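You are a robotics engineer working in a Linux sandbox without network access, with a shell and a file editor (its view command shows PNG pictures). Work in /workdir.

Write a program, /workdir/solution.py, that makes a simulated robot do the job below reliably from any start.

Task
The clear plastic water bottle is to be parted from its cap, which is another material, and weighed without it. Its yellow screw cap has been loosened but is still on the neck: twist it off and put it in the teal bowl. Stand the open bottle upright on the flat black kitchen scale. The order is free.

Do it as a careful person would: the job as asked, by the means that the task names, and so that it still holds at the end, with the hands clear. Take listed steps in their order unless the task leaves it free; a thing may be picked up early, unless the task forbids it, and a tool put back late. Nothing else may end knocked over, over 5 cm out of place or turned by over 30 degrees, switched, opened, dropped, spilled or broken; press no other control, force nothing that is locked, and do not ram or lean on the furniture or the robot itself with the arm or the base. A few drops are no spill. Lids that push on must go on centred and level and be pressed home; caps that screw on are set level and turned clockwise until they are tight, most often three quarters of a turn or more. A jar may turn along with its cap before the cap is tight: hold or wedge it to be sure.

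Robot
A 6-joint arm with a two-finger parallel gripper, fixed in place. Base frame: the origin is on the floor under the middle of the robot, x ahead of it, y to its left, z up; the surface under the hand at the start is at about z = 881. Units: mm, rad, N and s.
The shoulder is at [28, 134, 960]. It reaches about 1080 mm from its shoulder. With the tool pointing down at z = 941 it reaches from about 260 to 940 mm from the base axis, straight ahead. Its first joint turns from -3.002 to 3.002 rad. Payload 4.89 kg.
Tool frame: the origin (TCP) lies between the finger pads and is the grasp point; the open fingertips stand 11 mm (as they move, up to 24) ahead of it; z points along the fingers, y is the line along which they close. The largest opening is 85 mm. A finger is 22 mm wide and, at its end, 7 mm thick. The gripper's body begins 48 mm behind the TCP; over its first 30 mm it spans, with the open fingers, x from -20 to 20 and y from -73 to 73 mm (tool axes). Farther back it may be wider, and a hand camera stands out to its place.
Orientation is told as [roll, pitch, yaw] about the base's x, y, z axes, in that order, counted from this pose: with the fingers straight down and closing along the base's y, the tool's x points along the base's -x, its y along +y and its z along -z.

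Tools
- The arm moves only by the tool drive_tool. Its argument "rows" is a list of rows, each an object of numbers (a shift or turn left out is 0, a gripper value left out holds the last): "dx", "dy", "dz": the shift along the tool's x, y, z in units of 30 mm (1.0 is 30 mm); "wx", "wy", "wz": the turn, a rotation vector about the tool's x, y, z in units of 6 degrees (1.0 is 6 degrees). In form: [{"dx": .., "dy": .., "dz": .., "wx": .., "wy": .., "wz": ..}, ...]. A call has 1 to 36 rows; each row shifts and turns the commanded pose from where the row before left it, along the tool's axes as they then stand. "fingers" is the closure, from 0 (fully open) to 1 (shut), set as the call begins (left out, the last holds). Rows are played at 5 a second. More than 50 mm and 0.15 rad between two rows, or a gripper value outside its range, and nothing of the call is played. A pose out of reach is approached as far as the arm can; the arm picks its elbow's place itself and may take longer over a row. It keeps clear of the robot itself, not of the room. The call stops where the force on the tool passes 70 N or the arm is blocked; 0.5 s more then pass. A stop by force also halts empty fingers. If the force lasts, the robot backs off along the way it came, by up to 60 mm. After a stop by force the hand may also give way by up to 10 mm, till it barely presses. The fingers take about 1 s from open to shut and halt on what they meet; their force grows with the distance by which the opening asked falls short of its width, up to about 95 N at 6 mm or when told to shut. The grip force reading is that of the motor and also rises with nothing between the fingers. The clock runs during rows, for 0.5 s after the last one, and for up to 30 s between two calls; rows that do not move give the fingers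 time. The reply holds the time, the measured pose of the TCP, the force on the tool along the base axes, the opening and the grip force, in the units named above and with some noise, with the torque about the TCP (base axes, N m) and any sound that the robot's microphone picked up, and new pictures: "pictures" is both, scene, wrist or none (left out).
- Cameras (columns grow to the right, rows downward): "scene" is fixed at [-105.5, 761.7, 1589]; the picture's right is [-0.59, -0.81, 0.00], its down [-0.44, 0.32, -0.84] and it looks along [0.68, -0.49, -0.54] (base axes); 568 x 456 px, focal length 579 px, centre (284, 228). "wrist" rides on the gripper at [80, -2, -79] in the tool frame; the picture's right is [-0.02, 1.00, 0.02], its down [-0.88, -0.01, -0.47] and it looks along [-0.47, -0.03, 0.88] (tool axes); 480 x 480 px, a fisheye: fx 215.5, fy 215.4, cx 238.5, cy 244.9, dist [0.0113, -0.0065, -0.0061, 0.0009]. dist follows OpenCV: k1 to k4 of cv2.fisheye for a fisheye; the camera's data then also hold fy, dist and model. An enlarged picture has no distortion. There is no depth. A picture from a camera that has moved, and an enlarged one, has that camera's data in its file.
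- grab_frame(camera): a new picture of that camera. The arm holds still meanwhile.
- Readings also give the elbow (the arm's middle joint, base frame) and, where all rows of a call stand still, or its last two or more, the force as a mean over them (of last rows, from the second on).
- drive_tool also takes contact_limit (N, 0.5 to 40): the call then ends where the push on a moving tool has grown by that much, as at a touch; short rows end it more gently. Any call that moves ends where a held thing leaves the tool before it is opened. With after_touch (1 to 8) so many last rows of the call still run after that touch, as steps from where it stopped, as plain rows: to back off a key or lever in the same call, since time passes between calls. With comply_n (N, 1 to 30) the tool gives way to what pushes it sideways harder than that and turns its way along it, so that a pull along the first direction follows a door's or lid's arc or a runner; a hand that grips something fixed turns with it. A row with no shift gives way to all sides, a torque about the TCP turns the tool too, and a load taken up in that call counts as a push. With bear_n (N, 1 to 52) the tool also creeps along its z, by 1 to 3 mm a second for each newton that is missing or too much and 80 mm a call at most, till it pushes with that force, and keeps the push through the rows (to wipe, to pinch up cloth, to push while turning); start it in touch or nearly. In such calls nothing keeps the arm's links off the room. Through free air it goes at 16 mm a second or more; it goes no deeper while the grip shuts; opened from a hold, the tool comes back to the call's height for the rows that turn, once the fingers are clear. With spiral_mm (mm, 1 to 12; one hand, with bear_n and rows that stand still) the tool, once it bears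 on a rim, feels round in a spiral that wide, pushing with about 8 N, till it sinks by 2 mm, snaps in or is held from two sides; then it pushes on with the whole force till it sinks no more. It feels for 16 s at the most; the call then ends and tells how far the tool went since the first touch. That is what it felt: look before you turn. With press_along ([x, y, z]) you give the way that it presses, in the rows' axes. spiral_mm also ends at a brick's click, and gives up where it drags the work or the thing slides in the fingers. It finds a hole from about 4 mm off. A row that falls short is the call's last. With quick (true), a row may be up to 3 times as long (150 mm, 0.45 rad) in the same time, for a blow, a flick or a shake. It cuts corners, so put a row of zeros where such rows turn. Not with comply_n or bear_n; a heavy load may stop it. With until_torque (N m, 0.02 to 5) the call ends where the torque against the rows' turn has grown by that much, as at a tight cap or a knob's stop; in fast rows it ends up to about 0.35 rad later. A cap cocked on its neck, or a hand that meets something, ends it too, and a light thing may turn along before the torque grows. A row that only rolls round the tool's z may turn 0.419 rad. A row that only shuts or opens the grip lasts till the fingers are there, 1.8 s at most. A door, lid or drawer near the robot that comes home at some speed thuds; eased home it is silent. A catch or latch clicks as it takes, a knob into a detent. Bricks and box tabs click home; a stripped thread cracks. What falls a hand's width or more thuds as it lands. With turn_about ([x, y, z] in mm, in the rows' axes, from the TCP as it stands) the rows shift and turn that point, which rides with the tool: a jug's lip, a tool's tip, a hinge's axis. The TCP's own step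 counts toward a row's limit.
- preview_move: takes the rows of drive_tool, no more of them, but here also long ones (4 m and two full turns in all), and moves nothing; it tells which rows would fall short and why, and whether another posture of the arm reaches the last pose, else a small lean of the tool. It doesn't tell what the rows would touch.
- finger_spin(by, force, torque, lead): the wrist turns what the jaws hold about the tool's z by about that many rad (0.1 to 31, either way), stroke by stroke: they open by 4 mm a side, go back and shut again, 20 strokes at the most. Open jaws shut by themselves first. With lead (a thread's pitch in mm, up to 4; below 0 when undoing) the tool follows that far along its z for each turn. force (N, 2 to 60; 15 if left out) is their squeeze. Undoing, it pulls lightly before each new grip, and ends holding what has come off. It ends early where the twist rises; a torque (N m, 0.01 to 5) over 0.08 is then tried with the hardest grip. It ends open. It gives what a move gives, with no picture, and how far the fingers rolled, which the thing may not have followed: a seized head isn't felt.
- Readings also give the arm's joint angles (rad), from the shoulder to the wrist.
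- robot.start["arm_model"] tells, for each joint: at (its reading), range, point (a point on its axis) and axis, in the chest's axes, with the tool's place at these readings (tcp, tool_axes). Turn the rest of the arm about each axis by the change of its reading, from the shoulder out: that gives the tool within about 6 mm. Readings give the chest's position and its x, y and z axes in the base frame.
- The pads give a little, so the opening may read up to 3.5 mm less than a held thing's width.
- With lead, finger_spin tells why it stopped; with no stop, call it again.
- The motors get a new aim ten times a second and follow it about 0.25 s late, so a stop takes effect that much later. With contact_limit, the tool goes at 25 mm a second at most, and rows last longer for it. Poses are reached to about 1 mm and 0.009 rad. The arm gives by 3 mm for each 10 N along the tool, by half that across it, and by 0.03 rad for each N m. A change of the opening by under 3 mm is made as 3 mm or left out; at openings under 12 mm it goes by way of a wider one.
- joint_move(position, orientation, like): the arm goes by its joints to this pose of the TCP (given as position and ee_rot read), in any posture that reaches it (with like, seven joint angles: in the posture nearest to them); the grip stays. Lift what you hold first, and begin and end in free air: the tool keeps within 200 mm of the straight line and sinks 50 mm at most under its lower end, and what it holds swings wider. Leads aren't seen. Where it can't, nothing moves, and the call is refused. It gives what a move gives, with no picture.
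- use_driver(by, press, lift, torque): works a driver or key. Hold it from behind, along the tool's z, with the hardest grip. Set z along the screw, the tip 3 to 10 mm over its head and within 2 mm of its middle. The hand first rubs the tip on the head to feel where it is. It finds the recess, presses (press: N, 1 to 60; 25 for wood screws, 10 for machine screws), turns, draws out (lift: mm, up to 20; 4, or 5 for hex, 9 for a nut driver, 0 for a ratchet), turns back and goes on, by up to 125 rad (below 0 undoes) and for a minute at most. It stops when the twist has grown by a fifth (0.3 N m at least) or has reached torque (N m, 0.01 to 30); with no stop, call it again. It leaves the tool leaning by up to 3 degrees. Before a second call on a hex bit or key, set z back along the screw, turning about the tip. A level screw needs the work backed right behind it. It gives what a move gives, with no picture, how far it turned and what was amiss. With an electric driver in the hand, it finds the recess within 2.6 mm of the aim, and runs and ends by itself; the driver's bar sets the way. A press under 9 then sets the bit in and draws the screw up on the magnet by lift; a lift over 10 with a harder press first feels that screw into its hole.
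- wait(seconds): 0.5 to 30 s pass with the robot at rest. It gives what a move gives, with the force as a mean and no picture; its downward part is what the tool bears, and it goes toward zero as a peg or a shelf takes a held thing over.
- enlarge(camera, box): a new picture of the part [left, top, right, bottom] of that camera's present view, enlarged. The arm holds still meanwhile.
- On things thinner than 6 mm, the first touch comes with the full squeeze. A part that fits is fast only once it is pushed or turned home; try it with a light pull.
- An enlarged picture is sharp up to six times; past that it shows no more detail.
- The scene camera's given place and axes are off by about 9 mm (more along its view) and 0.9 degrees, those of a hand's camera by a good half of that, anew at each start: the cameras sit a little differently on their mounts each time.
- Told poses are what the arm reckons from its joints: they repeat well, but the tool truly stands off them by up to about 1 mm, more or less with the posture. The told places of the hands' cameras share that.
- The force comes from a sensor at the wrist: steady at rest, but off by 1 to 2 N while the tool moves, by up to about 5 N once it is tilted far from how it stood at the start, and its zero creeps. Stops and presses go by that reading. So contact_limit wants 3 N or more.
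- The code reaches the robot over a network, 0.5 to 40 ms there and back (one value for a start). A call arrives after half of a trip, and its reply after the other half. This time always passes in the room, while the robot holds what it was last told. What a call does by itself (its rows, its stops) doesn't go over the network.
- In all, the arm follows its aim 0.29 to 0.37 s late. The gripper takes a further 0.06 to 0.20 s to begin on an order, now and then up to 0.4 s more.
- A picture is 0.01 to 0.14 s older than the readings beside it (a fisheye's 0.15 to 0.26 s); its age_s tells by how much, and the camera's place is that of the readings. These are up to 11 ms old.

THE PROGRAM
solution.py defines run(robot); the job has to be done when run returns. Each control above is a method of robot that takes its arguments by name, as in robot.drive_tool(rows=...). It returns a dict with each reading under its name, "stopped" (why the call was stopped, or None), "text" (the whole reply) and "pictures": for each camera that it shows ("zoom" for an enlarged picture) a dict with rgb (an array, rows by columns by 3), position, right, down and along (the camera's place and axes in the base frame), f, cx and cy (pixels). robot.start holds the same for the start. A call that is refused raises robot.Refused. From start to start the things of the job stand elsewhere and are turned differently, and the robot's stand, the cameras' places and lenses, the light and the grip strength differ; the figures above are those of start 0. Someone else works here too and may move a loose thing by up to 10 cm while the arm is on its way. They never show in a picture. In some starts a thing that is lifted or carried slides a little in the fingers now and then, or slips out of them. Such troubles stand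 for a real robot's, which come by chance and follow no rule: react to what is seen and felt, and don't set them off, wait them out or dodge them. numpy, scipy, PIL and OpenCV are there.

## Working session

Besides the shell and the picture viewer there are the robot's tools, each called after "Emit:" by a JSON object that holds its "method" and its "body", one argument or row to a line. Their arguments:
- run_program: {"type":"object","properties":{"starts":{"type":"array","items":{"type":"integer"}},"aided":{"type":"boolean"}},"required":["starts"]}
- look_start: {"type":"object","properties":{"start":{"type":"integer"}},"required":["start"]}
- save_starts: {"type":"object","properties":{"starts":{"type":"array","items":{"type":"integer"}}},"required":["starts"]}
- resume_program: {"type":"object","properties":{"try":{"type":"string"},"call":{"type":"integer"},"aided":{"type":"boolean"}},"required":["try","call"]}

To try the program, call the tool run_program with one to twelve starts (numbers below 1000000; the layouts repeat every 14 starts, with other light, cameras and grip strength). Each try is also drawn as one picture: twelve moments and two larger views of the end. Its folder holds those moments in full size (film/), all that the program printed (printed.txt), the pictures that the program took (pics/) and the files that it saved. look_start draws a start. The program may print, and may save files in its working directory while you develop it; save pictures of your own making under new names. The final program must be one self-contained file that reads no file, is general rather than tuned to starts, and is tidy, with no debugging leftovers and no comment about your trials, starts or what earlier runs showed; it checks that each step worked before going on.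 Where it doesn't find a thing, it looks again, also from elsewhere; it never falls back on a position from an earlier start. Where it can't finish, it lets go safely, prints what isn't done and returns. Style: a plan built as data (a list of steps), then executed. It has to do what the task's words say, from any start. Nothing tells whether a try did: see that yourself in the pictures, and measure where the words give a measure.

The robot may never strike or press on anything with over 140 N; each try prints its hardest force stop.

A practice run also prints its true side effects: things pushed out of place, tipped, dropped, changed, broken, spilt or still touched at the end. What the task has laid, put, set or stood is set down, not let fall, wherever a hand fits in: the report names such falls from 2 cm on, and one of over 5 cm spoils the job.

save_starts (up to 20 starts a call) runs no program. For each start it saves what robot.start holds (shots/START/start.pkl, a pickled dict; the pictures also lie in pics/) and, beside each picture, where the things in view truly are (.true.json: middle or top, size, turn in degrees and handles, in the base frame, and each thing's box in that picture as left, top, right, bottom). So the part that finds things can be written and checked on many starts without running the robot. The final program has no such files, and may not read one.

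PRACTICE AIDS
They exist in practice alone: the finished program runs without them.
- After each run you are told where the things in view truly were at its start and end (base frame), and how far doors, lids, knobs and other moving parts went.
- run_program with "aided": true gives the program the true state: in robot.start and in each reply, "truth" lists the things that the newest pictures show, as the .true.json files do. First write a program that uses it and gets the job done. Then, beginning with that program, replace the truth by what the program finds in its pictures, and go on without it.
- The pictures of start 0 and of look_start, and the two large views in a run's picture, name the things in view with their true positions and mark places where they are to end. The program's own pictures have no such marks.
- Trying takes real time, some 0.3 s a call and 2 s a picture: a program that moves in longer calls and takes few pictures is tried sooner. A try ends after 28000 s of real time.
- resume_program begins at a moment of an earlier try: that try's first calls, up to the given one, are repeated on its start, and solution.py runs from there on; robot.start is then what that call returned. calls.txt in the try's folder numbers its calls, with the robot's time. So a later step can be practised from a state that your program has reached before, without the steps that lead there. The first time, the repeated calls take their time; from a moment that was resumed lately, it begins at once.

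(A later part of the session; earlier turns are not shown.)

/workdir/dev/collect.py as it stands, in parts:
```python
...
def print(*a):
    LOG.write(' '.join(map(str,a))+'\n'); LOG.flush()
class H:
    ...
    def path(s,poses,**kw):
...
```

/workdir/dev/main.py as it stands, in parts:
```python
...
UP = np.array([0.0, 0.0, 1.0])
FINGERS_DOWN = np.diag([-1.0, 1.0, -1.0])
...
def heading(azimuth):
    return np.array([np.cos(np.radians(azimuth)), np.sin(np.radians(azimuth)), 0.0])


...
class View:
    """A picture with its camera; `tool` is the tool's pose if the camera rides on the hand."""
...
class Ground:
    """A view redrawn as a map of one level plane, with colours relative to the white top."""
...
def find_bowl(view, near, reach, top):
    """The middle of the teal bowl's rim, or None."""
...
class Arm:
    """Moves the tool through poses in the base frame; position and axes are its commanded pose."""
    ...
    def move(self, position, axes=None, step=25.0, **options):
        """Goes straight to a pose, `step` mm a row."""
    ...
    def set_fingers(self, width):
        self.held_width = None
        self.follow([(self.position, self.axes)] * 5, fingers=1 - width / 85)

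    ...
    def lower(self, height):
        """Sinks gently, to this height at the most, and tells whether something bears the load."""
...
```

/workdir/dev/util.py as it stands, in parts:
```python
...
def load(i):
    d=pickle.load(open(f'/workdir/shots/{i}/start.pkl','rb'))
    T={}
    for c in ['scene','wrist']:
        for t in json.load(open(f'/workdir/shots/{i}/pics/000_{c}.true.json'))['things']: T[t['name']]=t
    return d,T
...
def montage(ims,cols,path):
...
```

```bash
cd /workdir; cat >> dev/util.py <<'E'
def pic(run,name):
    j=json.load(open(f'/workdir/runs/{run}/pics/{name}.json')); j['rgb']=np.array(Image.open(f'/workdir/runs/{run}/pics/{name}.png').convert('RGB')); return j
E
cat runs/013_start39/pics/078_wrist.json | head -c 600; echo; ls runs/013_start39/pics/*wrist.png | sed 's/.*\///' | tr '\n' ' '; ls runs/013_start32/pics/*.png | head -6; python3 -c "
import sys; sys.path.insert(0,'dev')
from util import *
import glob,os
a=sorted(glob.glob('runs/013_start39/pics/*wrist.png'))
ims=[np.array(Image.open(f).convert('RGB')) for f in ['runs/013_start32/pics/002_wrist.png',a[1],a[12],a[13]]]
montage(ims,4,'pics/t1.png')"
```

```text
{"position": [246.2, 330.8, 1094.5], "right": [-0.0841, 0.9962, 0.0257], "down": [0.9225, 0.0681, 0.3798], "along": [0.3766, 0.0556, -0.9247], "f": 230.0, "cx": 245.0, "cy": 240.7, "fy": 229.8, "dist": [-0.0421, 0.0048, -0.0028, 0.0006], "model": "fisheye", "age_s": 0.209}
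000_wrist.png 002_wrist.png 005_wrist.png 008_wrist.png 020_wrist.png 025_wrist.png 031_wrist.png 036_wrist.png 042_wrist.png 048_wrist.png 054_wrist.png 059_wrist.png 072_wrist.png 078_wrist.png 083_wrist.png 089_wrist.png 094_wrist.png 100_wrist.png 105_wrist.png 111_wrist.png 116_wrist.png 122_wrist.png 127_wrist.png 133_wrist.png runs/013_start32/pics/000_scene.png
runs/013_start32/pics/000_wrist.png
runs/013_start32/pics/002_wrist.png
runs/013_start32/pics/004_wrist.png
runs/013_start32/pics/005_scene.png
runs/013_start32/pics/007_wrist.png
```

View /workdir/pics/t1.png

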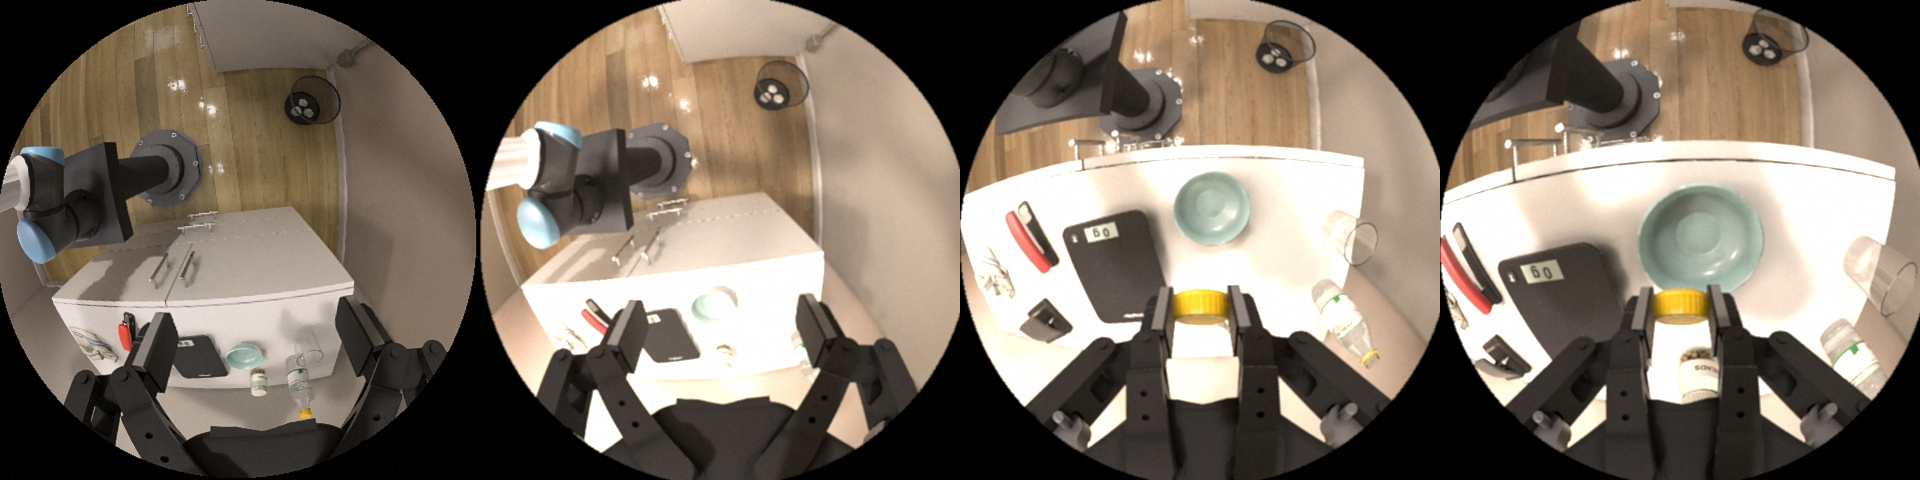

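```bash
cd /workdir; cat > dev/t4.py <<'E'
from util import *
from main import *
import glob
def wview(run,name):
    p0=pic(run,'000_wrist'); p=pic(run,name)
    A0=np.array([p0[k] for k in('right','down','along')]); A=np.array([p[k] for k in('right','down','along')])
    R=A.T@A0@FINGERS_DOWN
    return View(p,(np.array(p['position'])-R@np.array([80,0,-77.]),R))
if __name__=='__main__':
    ims=[]
    for n in('072_wrist','078_wrist'):
        v=wview('013_start39',n); g=Ground(v,np.array([329,341,923.]),230,2.)
        r,gr,b=np.log(g.colours).transpose(2,0,1)
        cm=lambda x:cv2.applyColorMap(np.clip(x*255,0,255).astype(np.uint8),cv2.COLORMAP_TURBO)[...,::-1]
        ims+=[np.clip(g.colours*220*(.5+.5*g.shown[...,None]),0,255).astype(np.uint8),cm((gr-r)/.4+.5),cm((b-gr)/.4+.5)]
        print(find_bowl(v,np.array([329,341,0.]),230,882))
    montage([cv2.resize(i,None,fx=1.5,fy=1.5) for i in ims],6,'pics/t1.png')
E
python3 dev/t4.py
```

```text
None
None
```

View /workdir/pics/t1.png

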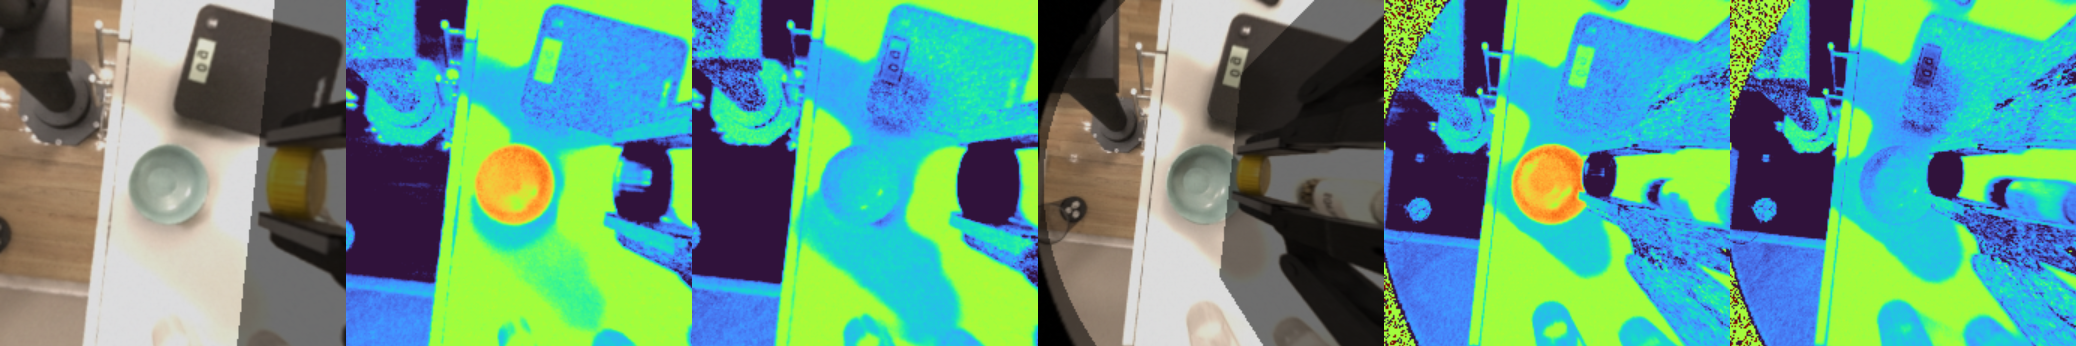

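```bash
cd /workdir; grep -A60 "STEP grip" runs/013_start38/log.txt | grep -v "fit " | head -40 | cut -c1-190; sed -n '98,125p' runs/013_start38/calls.txt | tr '\n' ';'; echo; for s in 28 30 31 33 34 35 36 38 40 41; do grep -E "^  -> on the neck" runs/013_start$s/log.txt | sed -E 's/.*top (\S+).*lid=\[[^,]*,[^,]*, ([0-9.]+)\].*/\1 \2/' | awk '{printf "%.1f ", $1+212.5-$2}'; done
```

```text
STEP grip the bottle by its neck call 79 t 84.6
  renew mouth [852.9, -91.4, 1096.8] shift 1.2  F -1.2 ERR [-0.1, 0.6]
  renew mouth [852.6, -91.4, 1096.8] shift 0.3  F -0.3 ERR [-0.4, 0.6]
  renew mouth [854.8, -92.2, 1096.8] shift 2.4  F -0.6 ERR [1.8, -0.2]
  grip 27.9 53.9 [-2.4, -1.9, -0.2]
  -> held wall -44.2 top 884.3 lean 35.0 lid=[542.0, 19.0, 899.0] y-107.0 t0 water=[853.0, -91.0, 992.0] y-132.0 t0
STEP stand the bottle on the scale call 95 t 102.0
  SETBACK Dropped('it slipped out of the fingers')
  -> let go wall -44.2 top 884.3 lean 35.0 lid=[542.0, 19.0, 899.0] y-107.0 t0 water=[849.0, -91.0, 992.0] y-137.0 t0
STEP see where the bottle is call 98 t 113.6
  renew mouth [849.1, -90.8, 1096.8] shift 4.2  F -0.1 ERR [0.1, 0.2]
  -> standing wall -44.2 top 884.3 lean 35.0 lid=[542.0, 19.0, 899.0] y-107.0 t0 water=[849.0, -91.0, 992.0] y-137.0 t0
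STEP grip the bottle by its neck call 103 t 116.3
  renew mouth [849.0, -91.0, 1096.8] shift 0.2  F -0.6 ERR [-0.0, -0.0]
  renew mouth [849.3, -90.9, 1096.8] shift 0.3  F -0.9 ERR [0.3, 0.1]
  renew mouth [852.1, -92.4, 1096.8] shift 3.2  F -0.8 ERR [3.1, -1.4]
  grip 28.9 53.9 [-2.9, -2.2, -1.2]
  -> held wall -44.2 top 884.3 lean 35.0 lid=[542.0, 19.0, 899.0] y-107.0 t0 water=[849.0, -91.0, 992.0] y-137.0 t0
STEP stand the bottle on the scale call 119 t 131.6
  # 120 drive_tool [844.1, -86.8, 1138.5] [-1.8, -1.4, -1.5] 14.4 stopped in row 13: the held thing left the tool; the commanded pose is []
  SETBACK Dropped('it slipped out of the fingers')
  -> let go wall -44.2 top 884.3 lean 35.0 lid=[542.0, 19.0, 899.0] y-107.0 t0 water=[848.0, -91.0, 992.0] y-137.0 t0
STEP see where the bottle is call 122 t 138.9
  renew mouth [847.6, -90.8, 1096.8] shift 5.3  F -0.6 ERR [-0.4, 0.2]
  -> standing wall -44.2 top 884.3 lean 35.0 lid=[542.0, 19.0, 899.0] y-107.0 t0 water=[848.0, -91.0, 992.0] y-137.0 t0
STEP grip the bottle by its neck call 127 t 141.1
  renew mouth [847.6, -90.5, 1096.8] shift 0.3  F -0.9 ERR [-0.4, 0.5]
  renew mouth [848.0, -91.0, 1096.8] shift 0.6  F -0.4 ERR [-0.0, 0.0]
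  renew mouth [850.6, -92.0, 1096.8] shift 2.9  F -0.6 ERR [2.6, -1.0]
  grip 27.9 53.6 [-2.4, -1.8, -0.5]
  -> held wall -44.2 top 884.3 lean 35.0 lid=[542.0, 19.0, 899.0] y-107.0 t0 water=[848.0, -91.0, 992.0] y-137.0 t0
STEP stand the bottle on the scale call 143 t 156.6
  renew pan [508.8, -246.8, 902.3] shift 13.6 score 0.92 F -6.0 ERR [-1.2, -0.8]
  renew pan [507.9, -245.7, 902.3] shift 1.4 score 0.92 F -5.5 ERR [-2.1, 0.3]
  weigh lower -5.6 z 1145.7
  # 154 drive_tool [500.8, -240.5, 1117.3] [-2.1, -1.3, -3.8] 26.0 stopped in row 17: the force on the tool changed by as much as was ask []
  weigh lower -1.5 z 1116.3
  renew pan [507.0, -244.6, 902.3] shift 1.4 score 0.94 F -1.5 ERR [-3.0, 1.4]
  -> let go wall -44.2 top 884.3 lean 35.0 lid=[542.0, 19.0, 899.0] y-107.0 t0 water=[505.0, -244.0, 1010.0] y-137.0 t0
STEP see where the bottle is call 160 t 191.7
98 113.6 s drive_tool;99 115.3 s drive_tool;100 116.3 s wait;101 116.3 s grab_frame;102 116.3 s enlarge;103 116.4 s enlarge;104 118.1 s drive_tool;105 119.2 s drive_tool;106 120.2 s wait;107 120.2 s grab_frame;108 120.3 s enlarge;109 121.2 s drive_tool;110 123.5 s drive_tool;111 124.5 s wait;112 124.5 s grab_frame;113 124.6 s enlarge;114 127.3 s drive_tool;115 128.3 s wait;116 128.3 s grab_frame;117 128.3 s enlarge;118 129.3 s drive_tool;119 131.6 s drive_tool;120 134.5 s drive_tool;121 136.8 s drive_tool;122 138.9 s drive_tool;123 140.0 s drive_tool;124 141.1 s wait;125 141.1 s grab_frame;
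-2.7 -0.9 -0.7 -2.0 -0.7 0.1 -1.0 -1.2 -1.7 -1.3 
```

```bash
cd /workdir; cat > dev/exp_lift.py <<'E'

def run(robot):
    arm=Arm(robot)
    arm.move(arm.position+DEEP*heading(-32)+HIGH*UP,step=5)
    arm.set_fingers(14); print('grip',arm.reading['width'],arm.reading['grip_force'],arm.reading['contact_force'])
    z0=arm.position[2]
    for k in range(8):
        try: arm.move(arm.position+11.9*UP,step=4)
        except Setback as e: print(e)
        r=robot.grab_frame(camera='wrist'); b=[x for x in r['truth'] if x['name']=='water bottle'][0]
        print(round(arm.reading['position'][2]-z0,1),b['centre'],b['tilt'],arm.reading['width'],arm.reading['contact_force'][2])
E
(cat dev/main.py; echo "DEEP,HIGH=2.4,0"; cat dev/exp_lift.py) > solution.py
```

```text
(no output)
```

Emit:
{"method": "resume_program", "body": {
  "try": "013_start38",
  "call": 91,
  "aided": true
}}

```text
start 38: the program ran to its end; ended at 113 s after 18 calls; force stops 0; side effects: water bottle is still touched; picture: runs/014_start38/film.png
truly, at the start (base frame, mm): lid middle [853.0, -93.0, 1098.0], turned -139.0 degrees; bead bowl middle [548.0, 11.0, 906.0], turned -13.0 degrees; water bottle middle [853.0, -93.0, 992.0], turned -139.0 degrees; kitchen scale pan top [510.0, -246.0, 903.0], turned -145.0 degrees; hole punch lever middle [382.0, -420.0, 943.0], turned to -0.0 degrees (shut 0.0, open 16.0); stapler arm middle [343.0, -276.0, 926.0], turned to -0.0 degrees (shut 0.0, open 9.0); hole punch middle [382.0, -431.0, 904.0], turned -179.0 degrees; stapler middle [342.0, -275.0, 901.0], turned -73.0 degrees
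truly, at the end (base frame, mm): lid middle [542.0, 19.0, 899.0], turned -107.0 degrees; bead bowl middle [548.0, 11.0, 906.0], turned -13.0 degrees; water bottle middle [855.0, -92.0, 1072.0], turned -133.0 degrees; kitchen scale pan top [510.0, -246.0, 903.0], turned -145.0 degrees; jar lid middle [654.0, -98.0, 969.0], turned -77.0 degrees; bead jar middle [654.0, -98.0, 929.0], turned -77.0 degrees; water glass middle [679.0, 93.0, 933.0], turned -92.0 degrees
truly, parts that move: hole punch lever turns from 0 (shut) to 16 (open) degrees: -0 at the start, -0 to -0 on the way, -0 at the end; stapler arm turns from 0 (shut) to 9 (open) degrees: -0 at the start, -0 to -0 on the way, -0 at the end; kitchen scale tare button slides from 0 (shut) to 2 (open) mm: -0 at the start, -0 to -0 on the way, -0 at the end; left supply cupboard door turns from 0 (shut) to 108 (open) degrees: 0 at the start, 0 to 0 on the way, 0 at the end
grip 27.9 54.3 [-2.6, -1.1, -1.0]
13.2 [854.0, -90.0, 992.0] 0 28.3 -0.3
22.8 [854.0, -92.0, 1002.0] 0 25.6 -6.1
35.2 [854.0, -92.0, 1014.0] 0 25.6 -5.9
46.4 [854.0, -92.0, 1025.0] 0 25.6 -5.8
58.2 [855.0, -91.0, 1037.0] 0 25.6 -6.6
70.4 [855.0, -92.0, 1049.0] 0 25.6 -5.9
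81.7 [855.0, -92.0, 1060.0] 0 25.6 -6.0
93.5 [855.0, -92.0, 1072.0] 0 25.6 -6.0
```

```bash
cd /workdir; cat > dev/exp_lift.py <<'E'

def run(robot):
    arm=Arm(robot); p0=arm.position.copy()
    def B():
        r=robot.grab_frame(camera='wrist'); return [x for x in r['truth'] if x['name']=='water bottle'][0]
    b0=np.array(B()['centre'])
    for deep,high in VAR:
        b=np.array(B()['centre']); d=b-b0; d[2]=0
        arm.move(p0+d+deep*heading(-32)+high*UP,step=5)
        arm.set_fingers(14); out=[f"{deep} {high} grip {arm.reading['width']} {arm.reading['grip_force']}"]
        z0=arm.position[2]
        for k in range(4):
            try: arm.move(arm.position+3.9*UP,step=4)
            except Setback as e: print(e)
            b=B(); out.append(f"| {arm.reading['position'][2]-z0:.0f}/{b['centre'][2]-b0[2]:.0f} w{arm.reading['width']} F{arm.reading['contact_force'][2]}")
        print(*out)
        arm.lower(z0-2); arm.set_fingers(56)
E
(cat dev/main.py; echo "VAR=[(0,3),(2.4,0),(0,0),(0,3),(0,6),(4,6),(2.4,-2),(2.4,0),(-3,3),(0,3)]"; cat dev/exp_lift.py) > solution.py
```

```text
(no output)
```

Emit:
{"method": "resume_program", "body": {
  "try": "013_start38",
  "call": 91,
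  "aided": true
}}

```text
start 38: the program ran to its end; ended at 261 s after 164 calls; force stops 0; side effects: none; picture: runs/015_start38/film.png
truly, at the start (base frame, mm): lid middle [853.0, -93.0, 1098.0], turned -139.0 degrees; bead bowl middle [548.0, 11.0, 906.0], turned -13.0 degrees; water bottle middle [853.0, -93.0, 992.0], turned -139.0 degrees; kitchen scale pan top [510.0, -246.0, 903.0], turned -145.0 degrees; hole punch lever middle [382.0, -420.0, 943.0], turned to -0.0 degrees (shut 0.0, open 16.0); stapler arm middle [343.0, -276.0, 926.0], turned to -0.0 degrees (shut 0.0, open 9.0); hole punch middle [382.0, -431.0, 904.0], turned -179.0 degrees; stapler middle [342.0, -275.0, 901.0], turned -73.0 degrees
truly, at the end (base frame, mm): lid middle [542.0, 19.0, 899.0], turned -107.0 degrees; bead bowl middle [548.0, 11.0, 906.0], turned -13.0 degrees; water bottle middle [855.0, -90.0, 992.0], turned -133.0 degrees; jar lid middle [654.0, -98.0, 969.0], turned -77.0 degrees; bead jar middle [654.0, -98.0, 929.0], turned -77.0 degrees; water glass middle [679.0, 93.0, 933.0], turned -92.0 degrees; kitchen scale middle [500.0, -232.0, 894.0], turned -145.0 degrees
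truly, parts that move: hole punch lever turns from 0 (shut) to 16 (open) degrees: -0 at the start, -0 to -0 on the way, -0 at the end; stapler arm turns from 0 (shut) to 9 (open) degrees: -0 at the start, -0 to -0 on the way, -0 at the end
0 3 grip 26.8 54.3 | 2/2 w26.8 F-6.4 | 6/7 w26.8 F-6.0 | 11/11 w26.8 F-6.4 | 15/15 w26.8 F-6.3
2.4 0 grip 27.6 53.8 | 1/1 w27.2 F-5.7 | 7/7 w27.2 F-5.9 | 11/10 w27.2 F-6.0 | 16/15 w27.2 F-6.8
0 0 grip 26.8 53.4 | 2/1 w26.8 F-6.0 | 8/0 w26.0 F1.4 | 8/0 w26.0 F-5.1 | 13/4 w26.0 F-6.7
0 3 grip 26.4 53.7 | 3/2 w26.4 F-6.0 | 8/7 w26.4 F-5.8 | 12/11 w26.4 F-6.4 | 16/15 w26.4 F-6.3
0 6 grip 26.4 54.1 | 2/2 w26.4 F-5.8 | 7/7 w26.4 F-6.0 | 11/11 w26.4 F-5.8 | 16/15 w26.4 F-6.0
4 6 grip 26.4 54.1 | 2/2 w26.4 F-6.3 | 7/7 w26.4 F-6.3 | 11/11 w26.4 F-6.0 | 15/15 w26.4 F-6.0
2.4 -2 grip 28.9 54.3 | 2/2 w28.9 F-5.3 | 8/8 w28.9 F-6.1 | 11/11 w28.9 F-6.3 | 15/15 w28.9 F-6.5
2.4 0 grip 27.6 53.5 | 2/2 w27.6 F-6.1 | 8/7 w27.6 F-5.5 | 12/11 w27.6 F-6.0 | 15/15 w27.6 F-6.0
-3 3 grip 26.4 53.7 | 2/2 w26.4 F-5.7 | 7/7 w26.4 F-5.4 | 12/12 w26.4 F-6.0 | 15/15 w26.4 F-6.1
0 3 grip 26.4 53.6 | 2/2 w26.4 F-5.6 | 8/7 w26.4 F-6.2 | 12/11 w26.4 F-6.4 | 15/15 w26.4 F-6.0
```

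```bash
cd /workdir; for s in 28 30 31 33 34 35 36 38 40 41; do python3 - $s <<'E'
import re,sys
t=open(f'runs/013_start{sys.argv[1]}/log.txt').read()
top=float(re.findall(r'top (\S+)',t)[-1]); z=float(re.findall(r'weigh lower \S+ z (\S+)',t)[-1])
print(sys.argv[1],round(z+1-(top+18+208.4),1),end='; ')
E
done; cat > dev/exp_lift.py <<'E'

def run(robot):
    arm=Arm(robot); p0=arm.position.copy()
    def B():
        r=robot.grab_frame(camera='wrist'); return [x for x in r['truth'] if x['name']=='water bottle'][0]
    b0=np.array(B()['centre'])
    for high,ask,n in VAR:
        b=np.array(B()['centre']); d=b-b0; d[2]=0
        arm.move(p0+d+high*UP,step=5)
        arm.set_fingers(ask); out=[f"{high} {ask} grip {arm.reading['width']} {arm.reading['grip_force']}"]
        z0=arm.position[2]
        arm.move(arm.position+23.9*UP,step=4)
        for k in range(n):
            b=B(); out.append(f"{arm.reading['position'][2]-z0-b['centre'][2]+b0[2]:.0f}"+(f"(t{b['tilt']})" if b['tilt']>1 else ''))
            if b['centre'][2]-b0[2]<3: break
            arm.move(arm.position+(-1)**k*44*heading(-135),step=15)
        print(*out,arm.reading['width'])
        arm.lower(z0-2); arm.set_fingers(56)
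E
(cat dev/main.py; echo "VAR=[(3,14,16)]*6"; cat dev/exp_lift.py) > solution.py
```

```text
28 0.8; 30 -0.7; 31 0.4; 33 -1.0; 34 0.6; 35 -0.5; 36 -0.6; 38 6.6; 40 -0.2; 41 3.1; 
```

Emit:
{"method": "resume_program", "body": {
  "try": "013_start38",
  "call": 91,
  "aided": true
}}

```text
start 38: the program ran to its end; ended at 281 s after 201 calls; force stops 0; side effects: none; picture: runs/016_start38/film.png
truly, at the start (base frame, mm): lid middle [853.0, -93.0, 1098.0], turned -139.0 degrees; bead bowl middle [548.0, 11.0, 906.0], turned -13.0 degrees; water bottle middle [853.0, -93.0, 992.0], turned -139.0 degrees; kitchen scale pan top [510.0, -246.0, 903.0], turned -145.0 degrees; hole punch lever middle [382.0, -420.0, 943.0], turned to -0.0 degrees (shut 0.0, open 16.0); stapler arm middle [343.0, -276.0, 926.0], turned to -0.0 degrees (shut 0.0, open 9.0); hole punch middle [382.0, -431.0, 904.0], turned -179.0 degrees; stapler middle [342.0, -275.0, 901.0], turned -73.0 degrees
truly, at the end (base frame, mm): lid middle [542.0, 19.0, 899.0], turned -107.0 degrees; bead bowl middle [548.0, 11.0, 906.0], turned -13.0 degrees; water bottle middle [846.0, -84.0, 992.0], turned -136.0 degrees; jar lid middle [654.0, -98.0, 969.0], turned -77.0 degrees; bead jar middle [654.0, -98.0, 929.0], turned -77.0 degrees; water glass middle [679.0, 93.0, 933.0], turned -92.0 degrees; kitchen scale middle [500.0, -232.0, 894.0], turned -145.0 degrees
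truly, parts that move: hole punch lever turns from 0 (shut) to 16 (open) degrees: -0 at the start, -0 to -0 on the way, -0 at the end; stapler arm turns from 0 (shut) to 9 (open) degrees: -0 at the start, -0 to -0 on the way, -0 at the end
3 14 grip 26.8 54.3 22 25.6
3 14 grip 26.8 53.6 -1 -2 -1 -1 -1 -1 -1 -2 -1 -2 -1 -2 -1 -1 3 2 26.4
3 14 grip 26.4 53.7 15 16 16 16 15 16 15 15 22 25.3
3 14 grip 26.4 53.9 3 4 4 3 4 3 3 8 14 13 13 13 13 13 13 14 25.3
3 14 grip 26.4 53.9 1 0 0 0 0 3 3 3 3 3 3 3 4 3 3 8 25.6
3 14 grip 26.4 53.5 1 1 1 0 1 1 1 1 6 6 6 7 6 6 7 7 25.6
```

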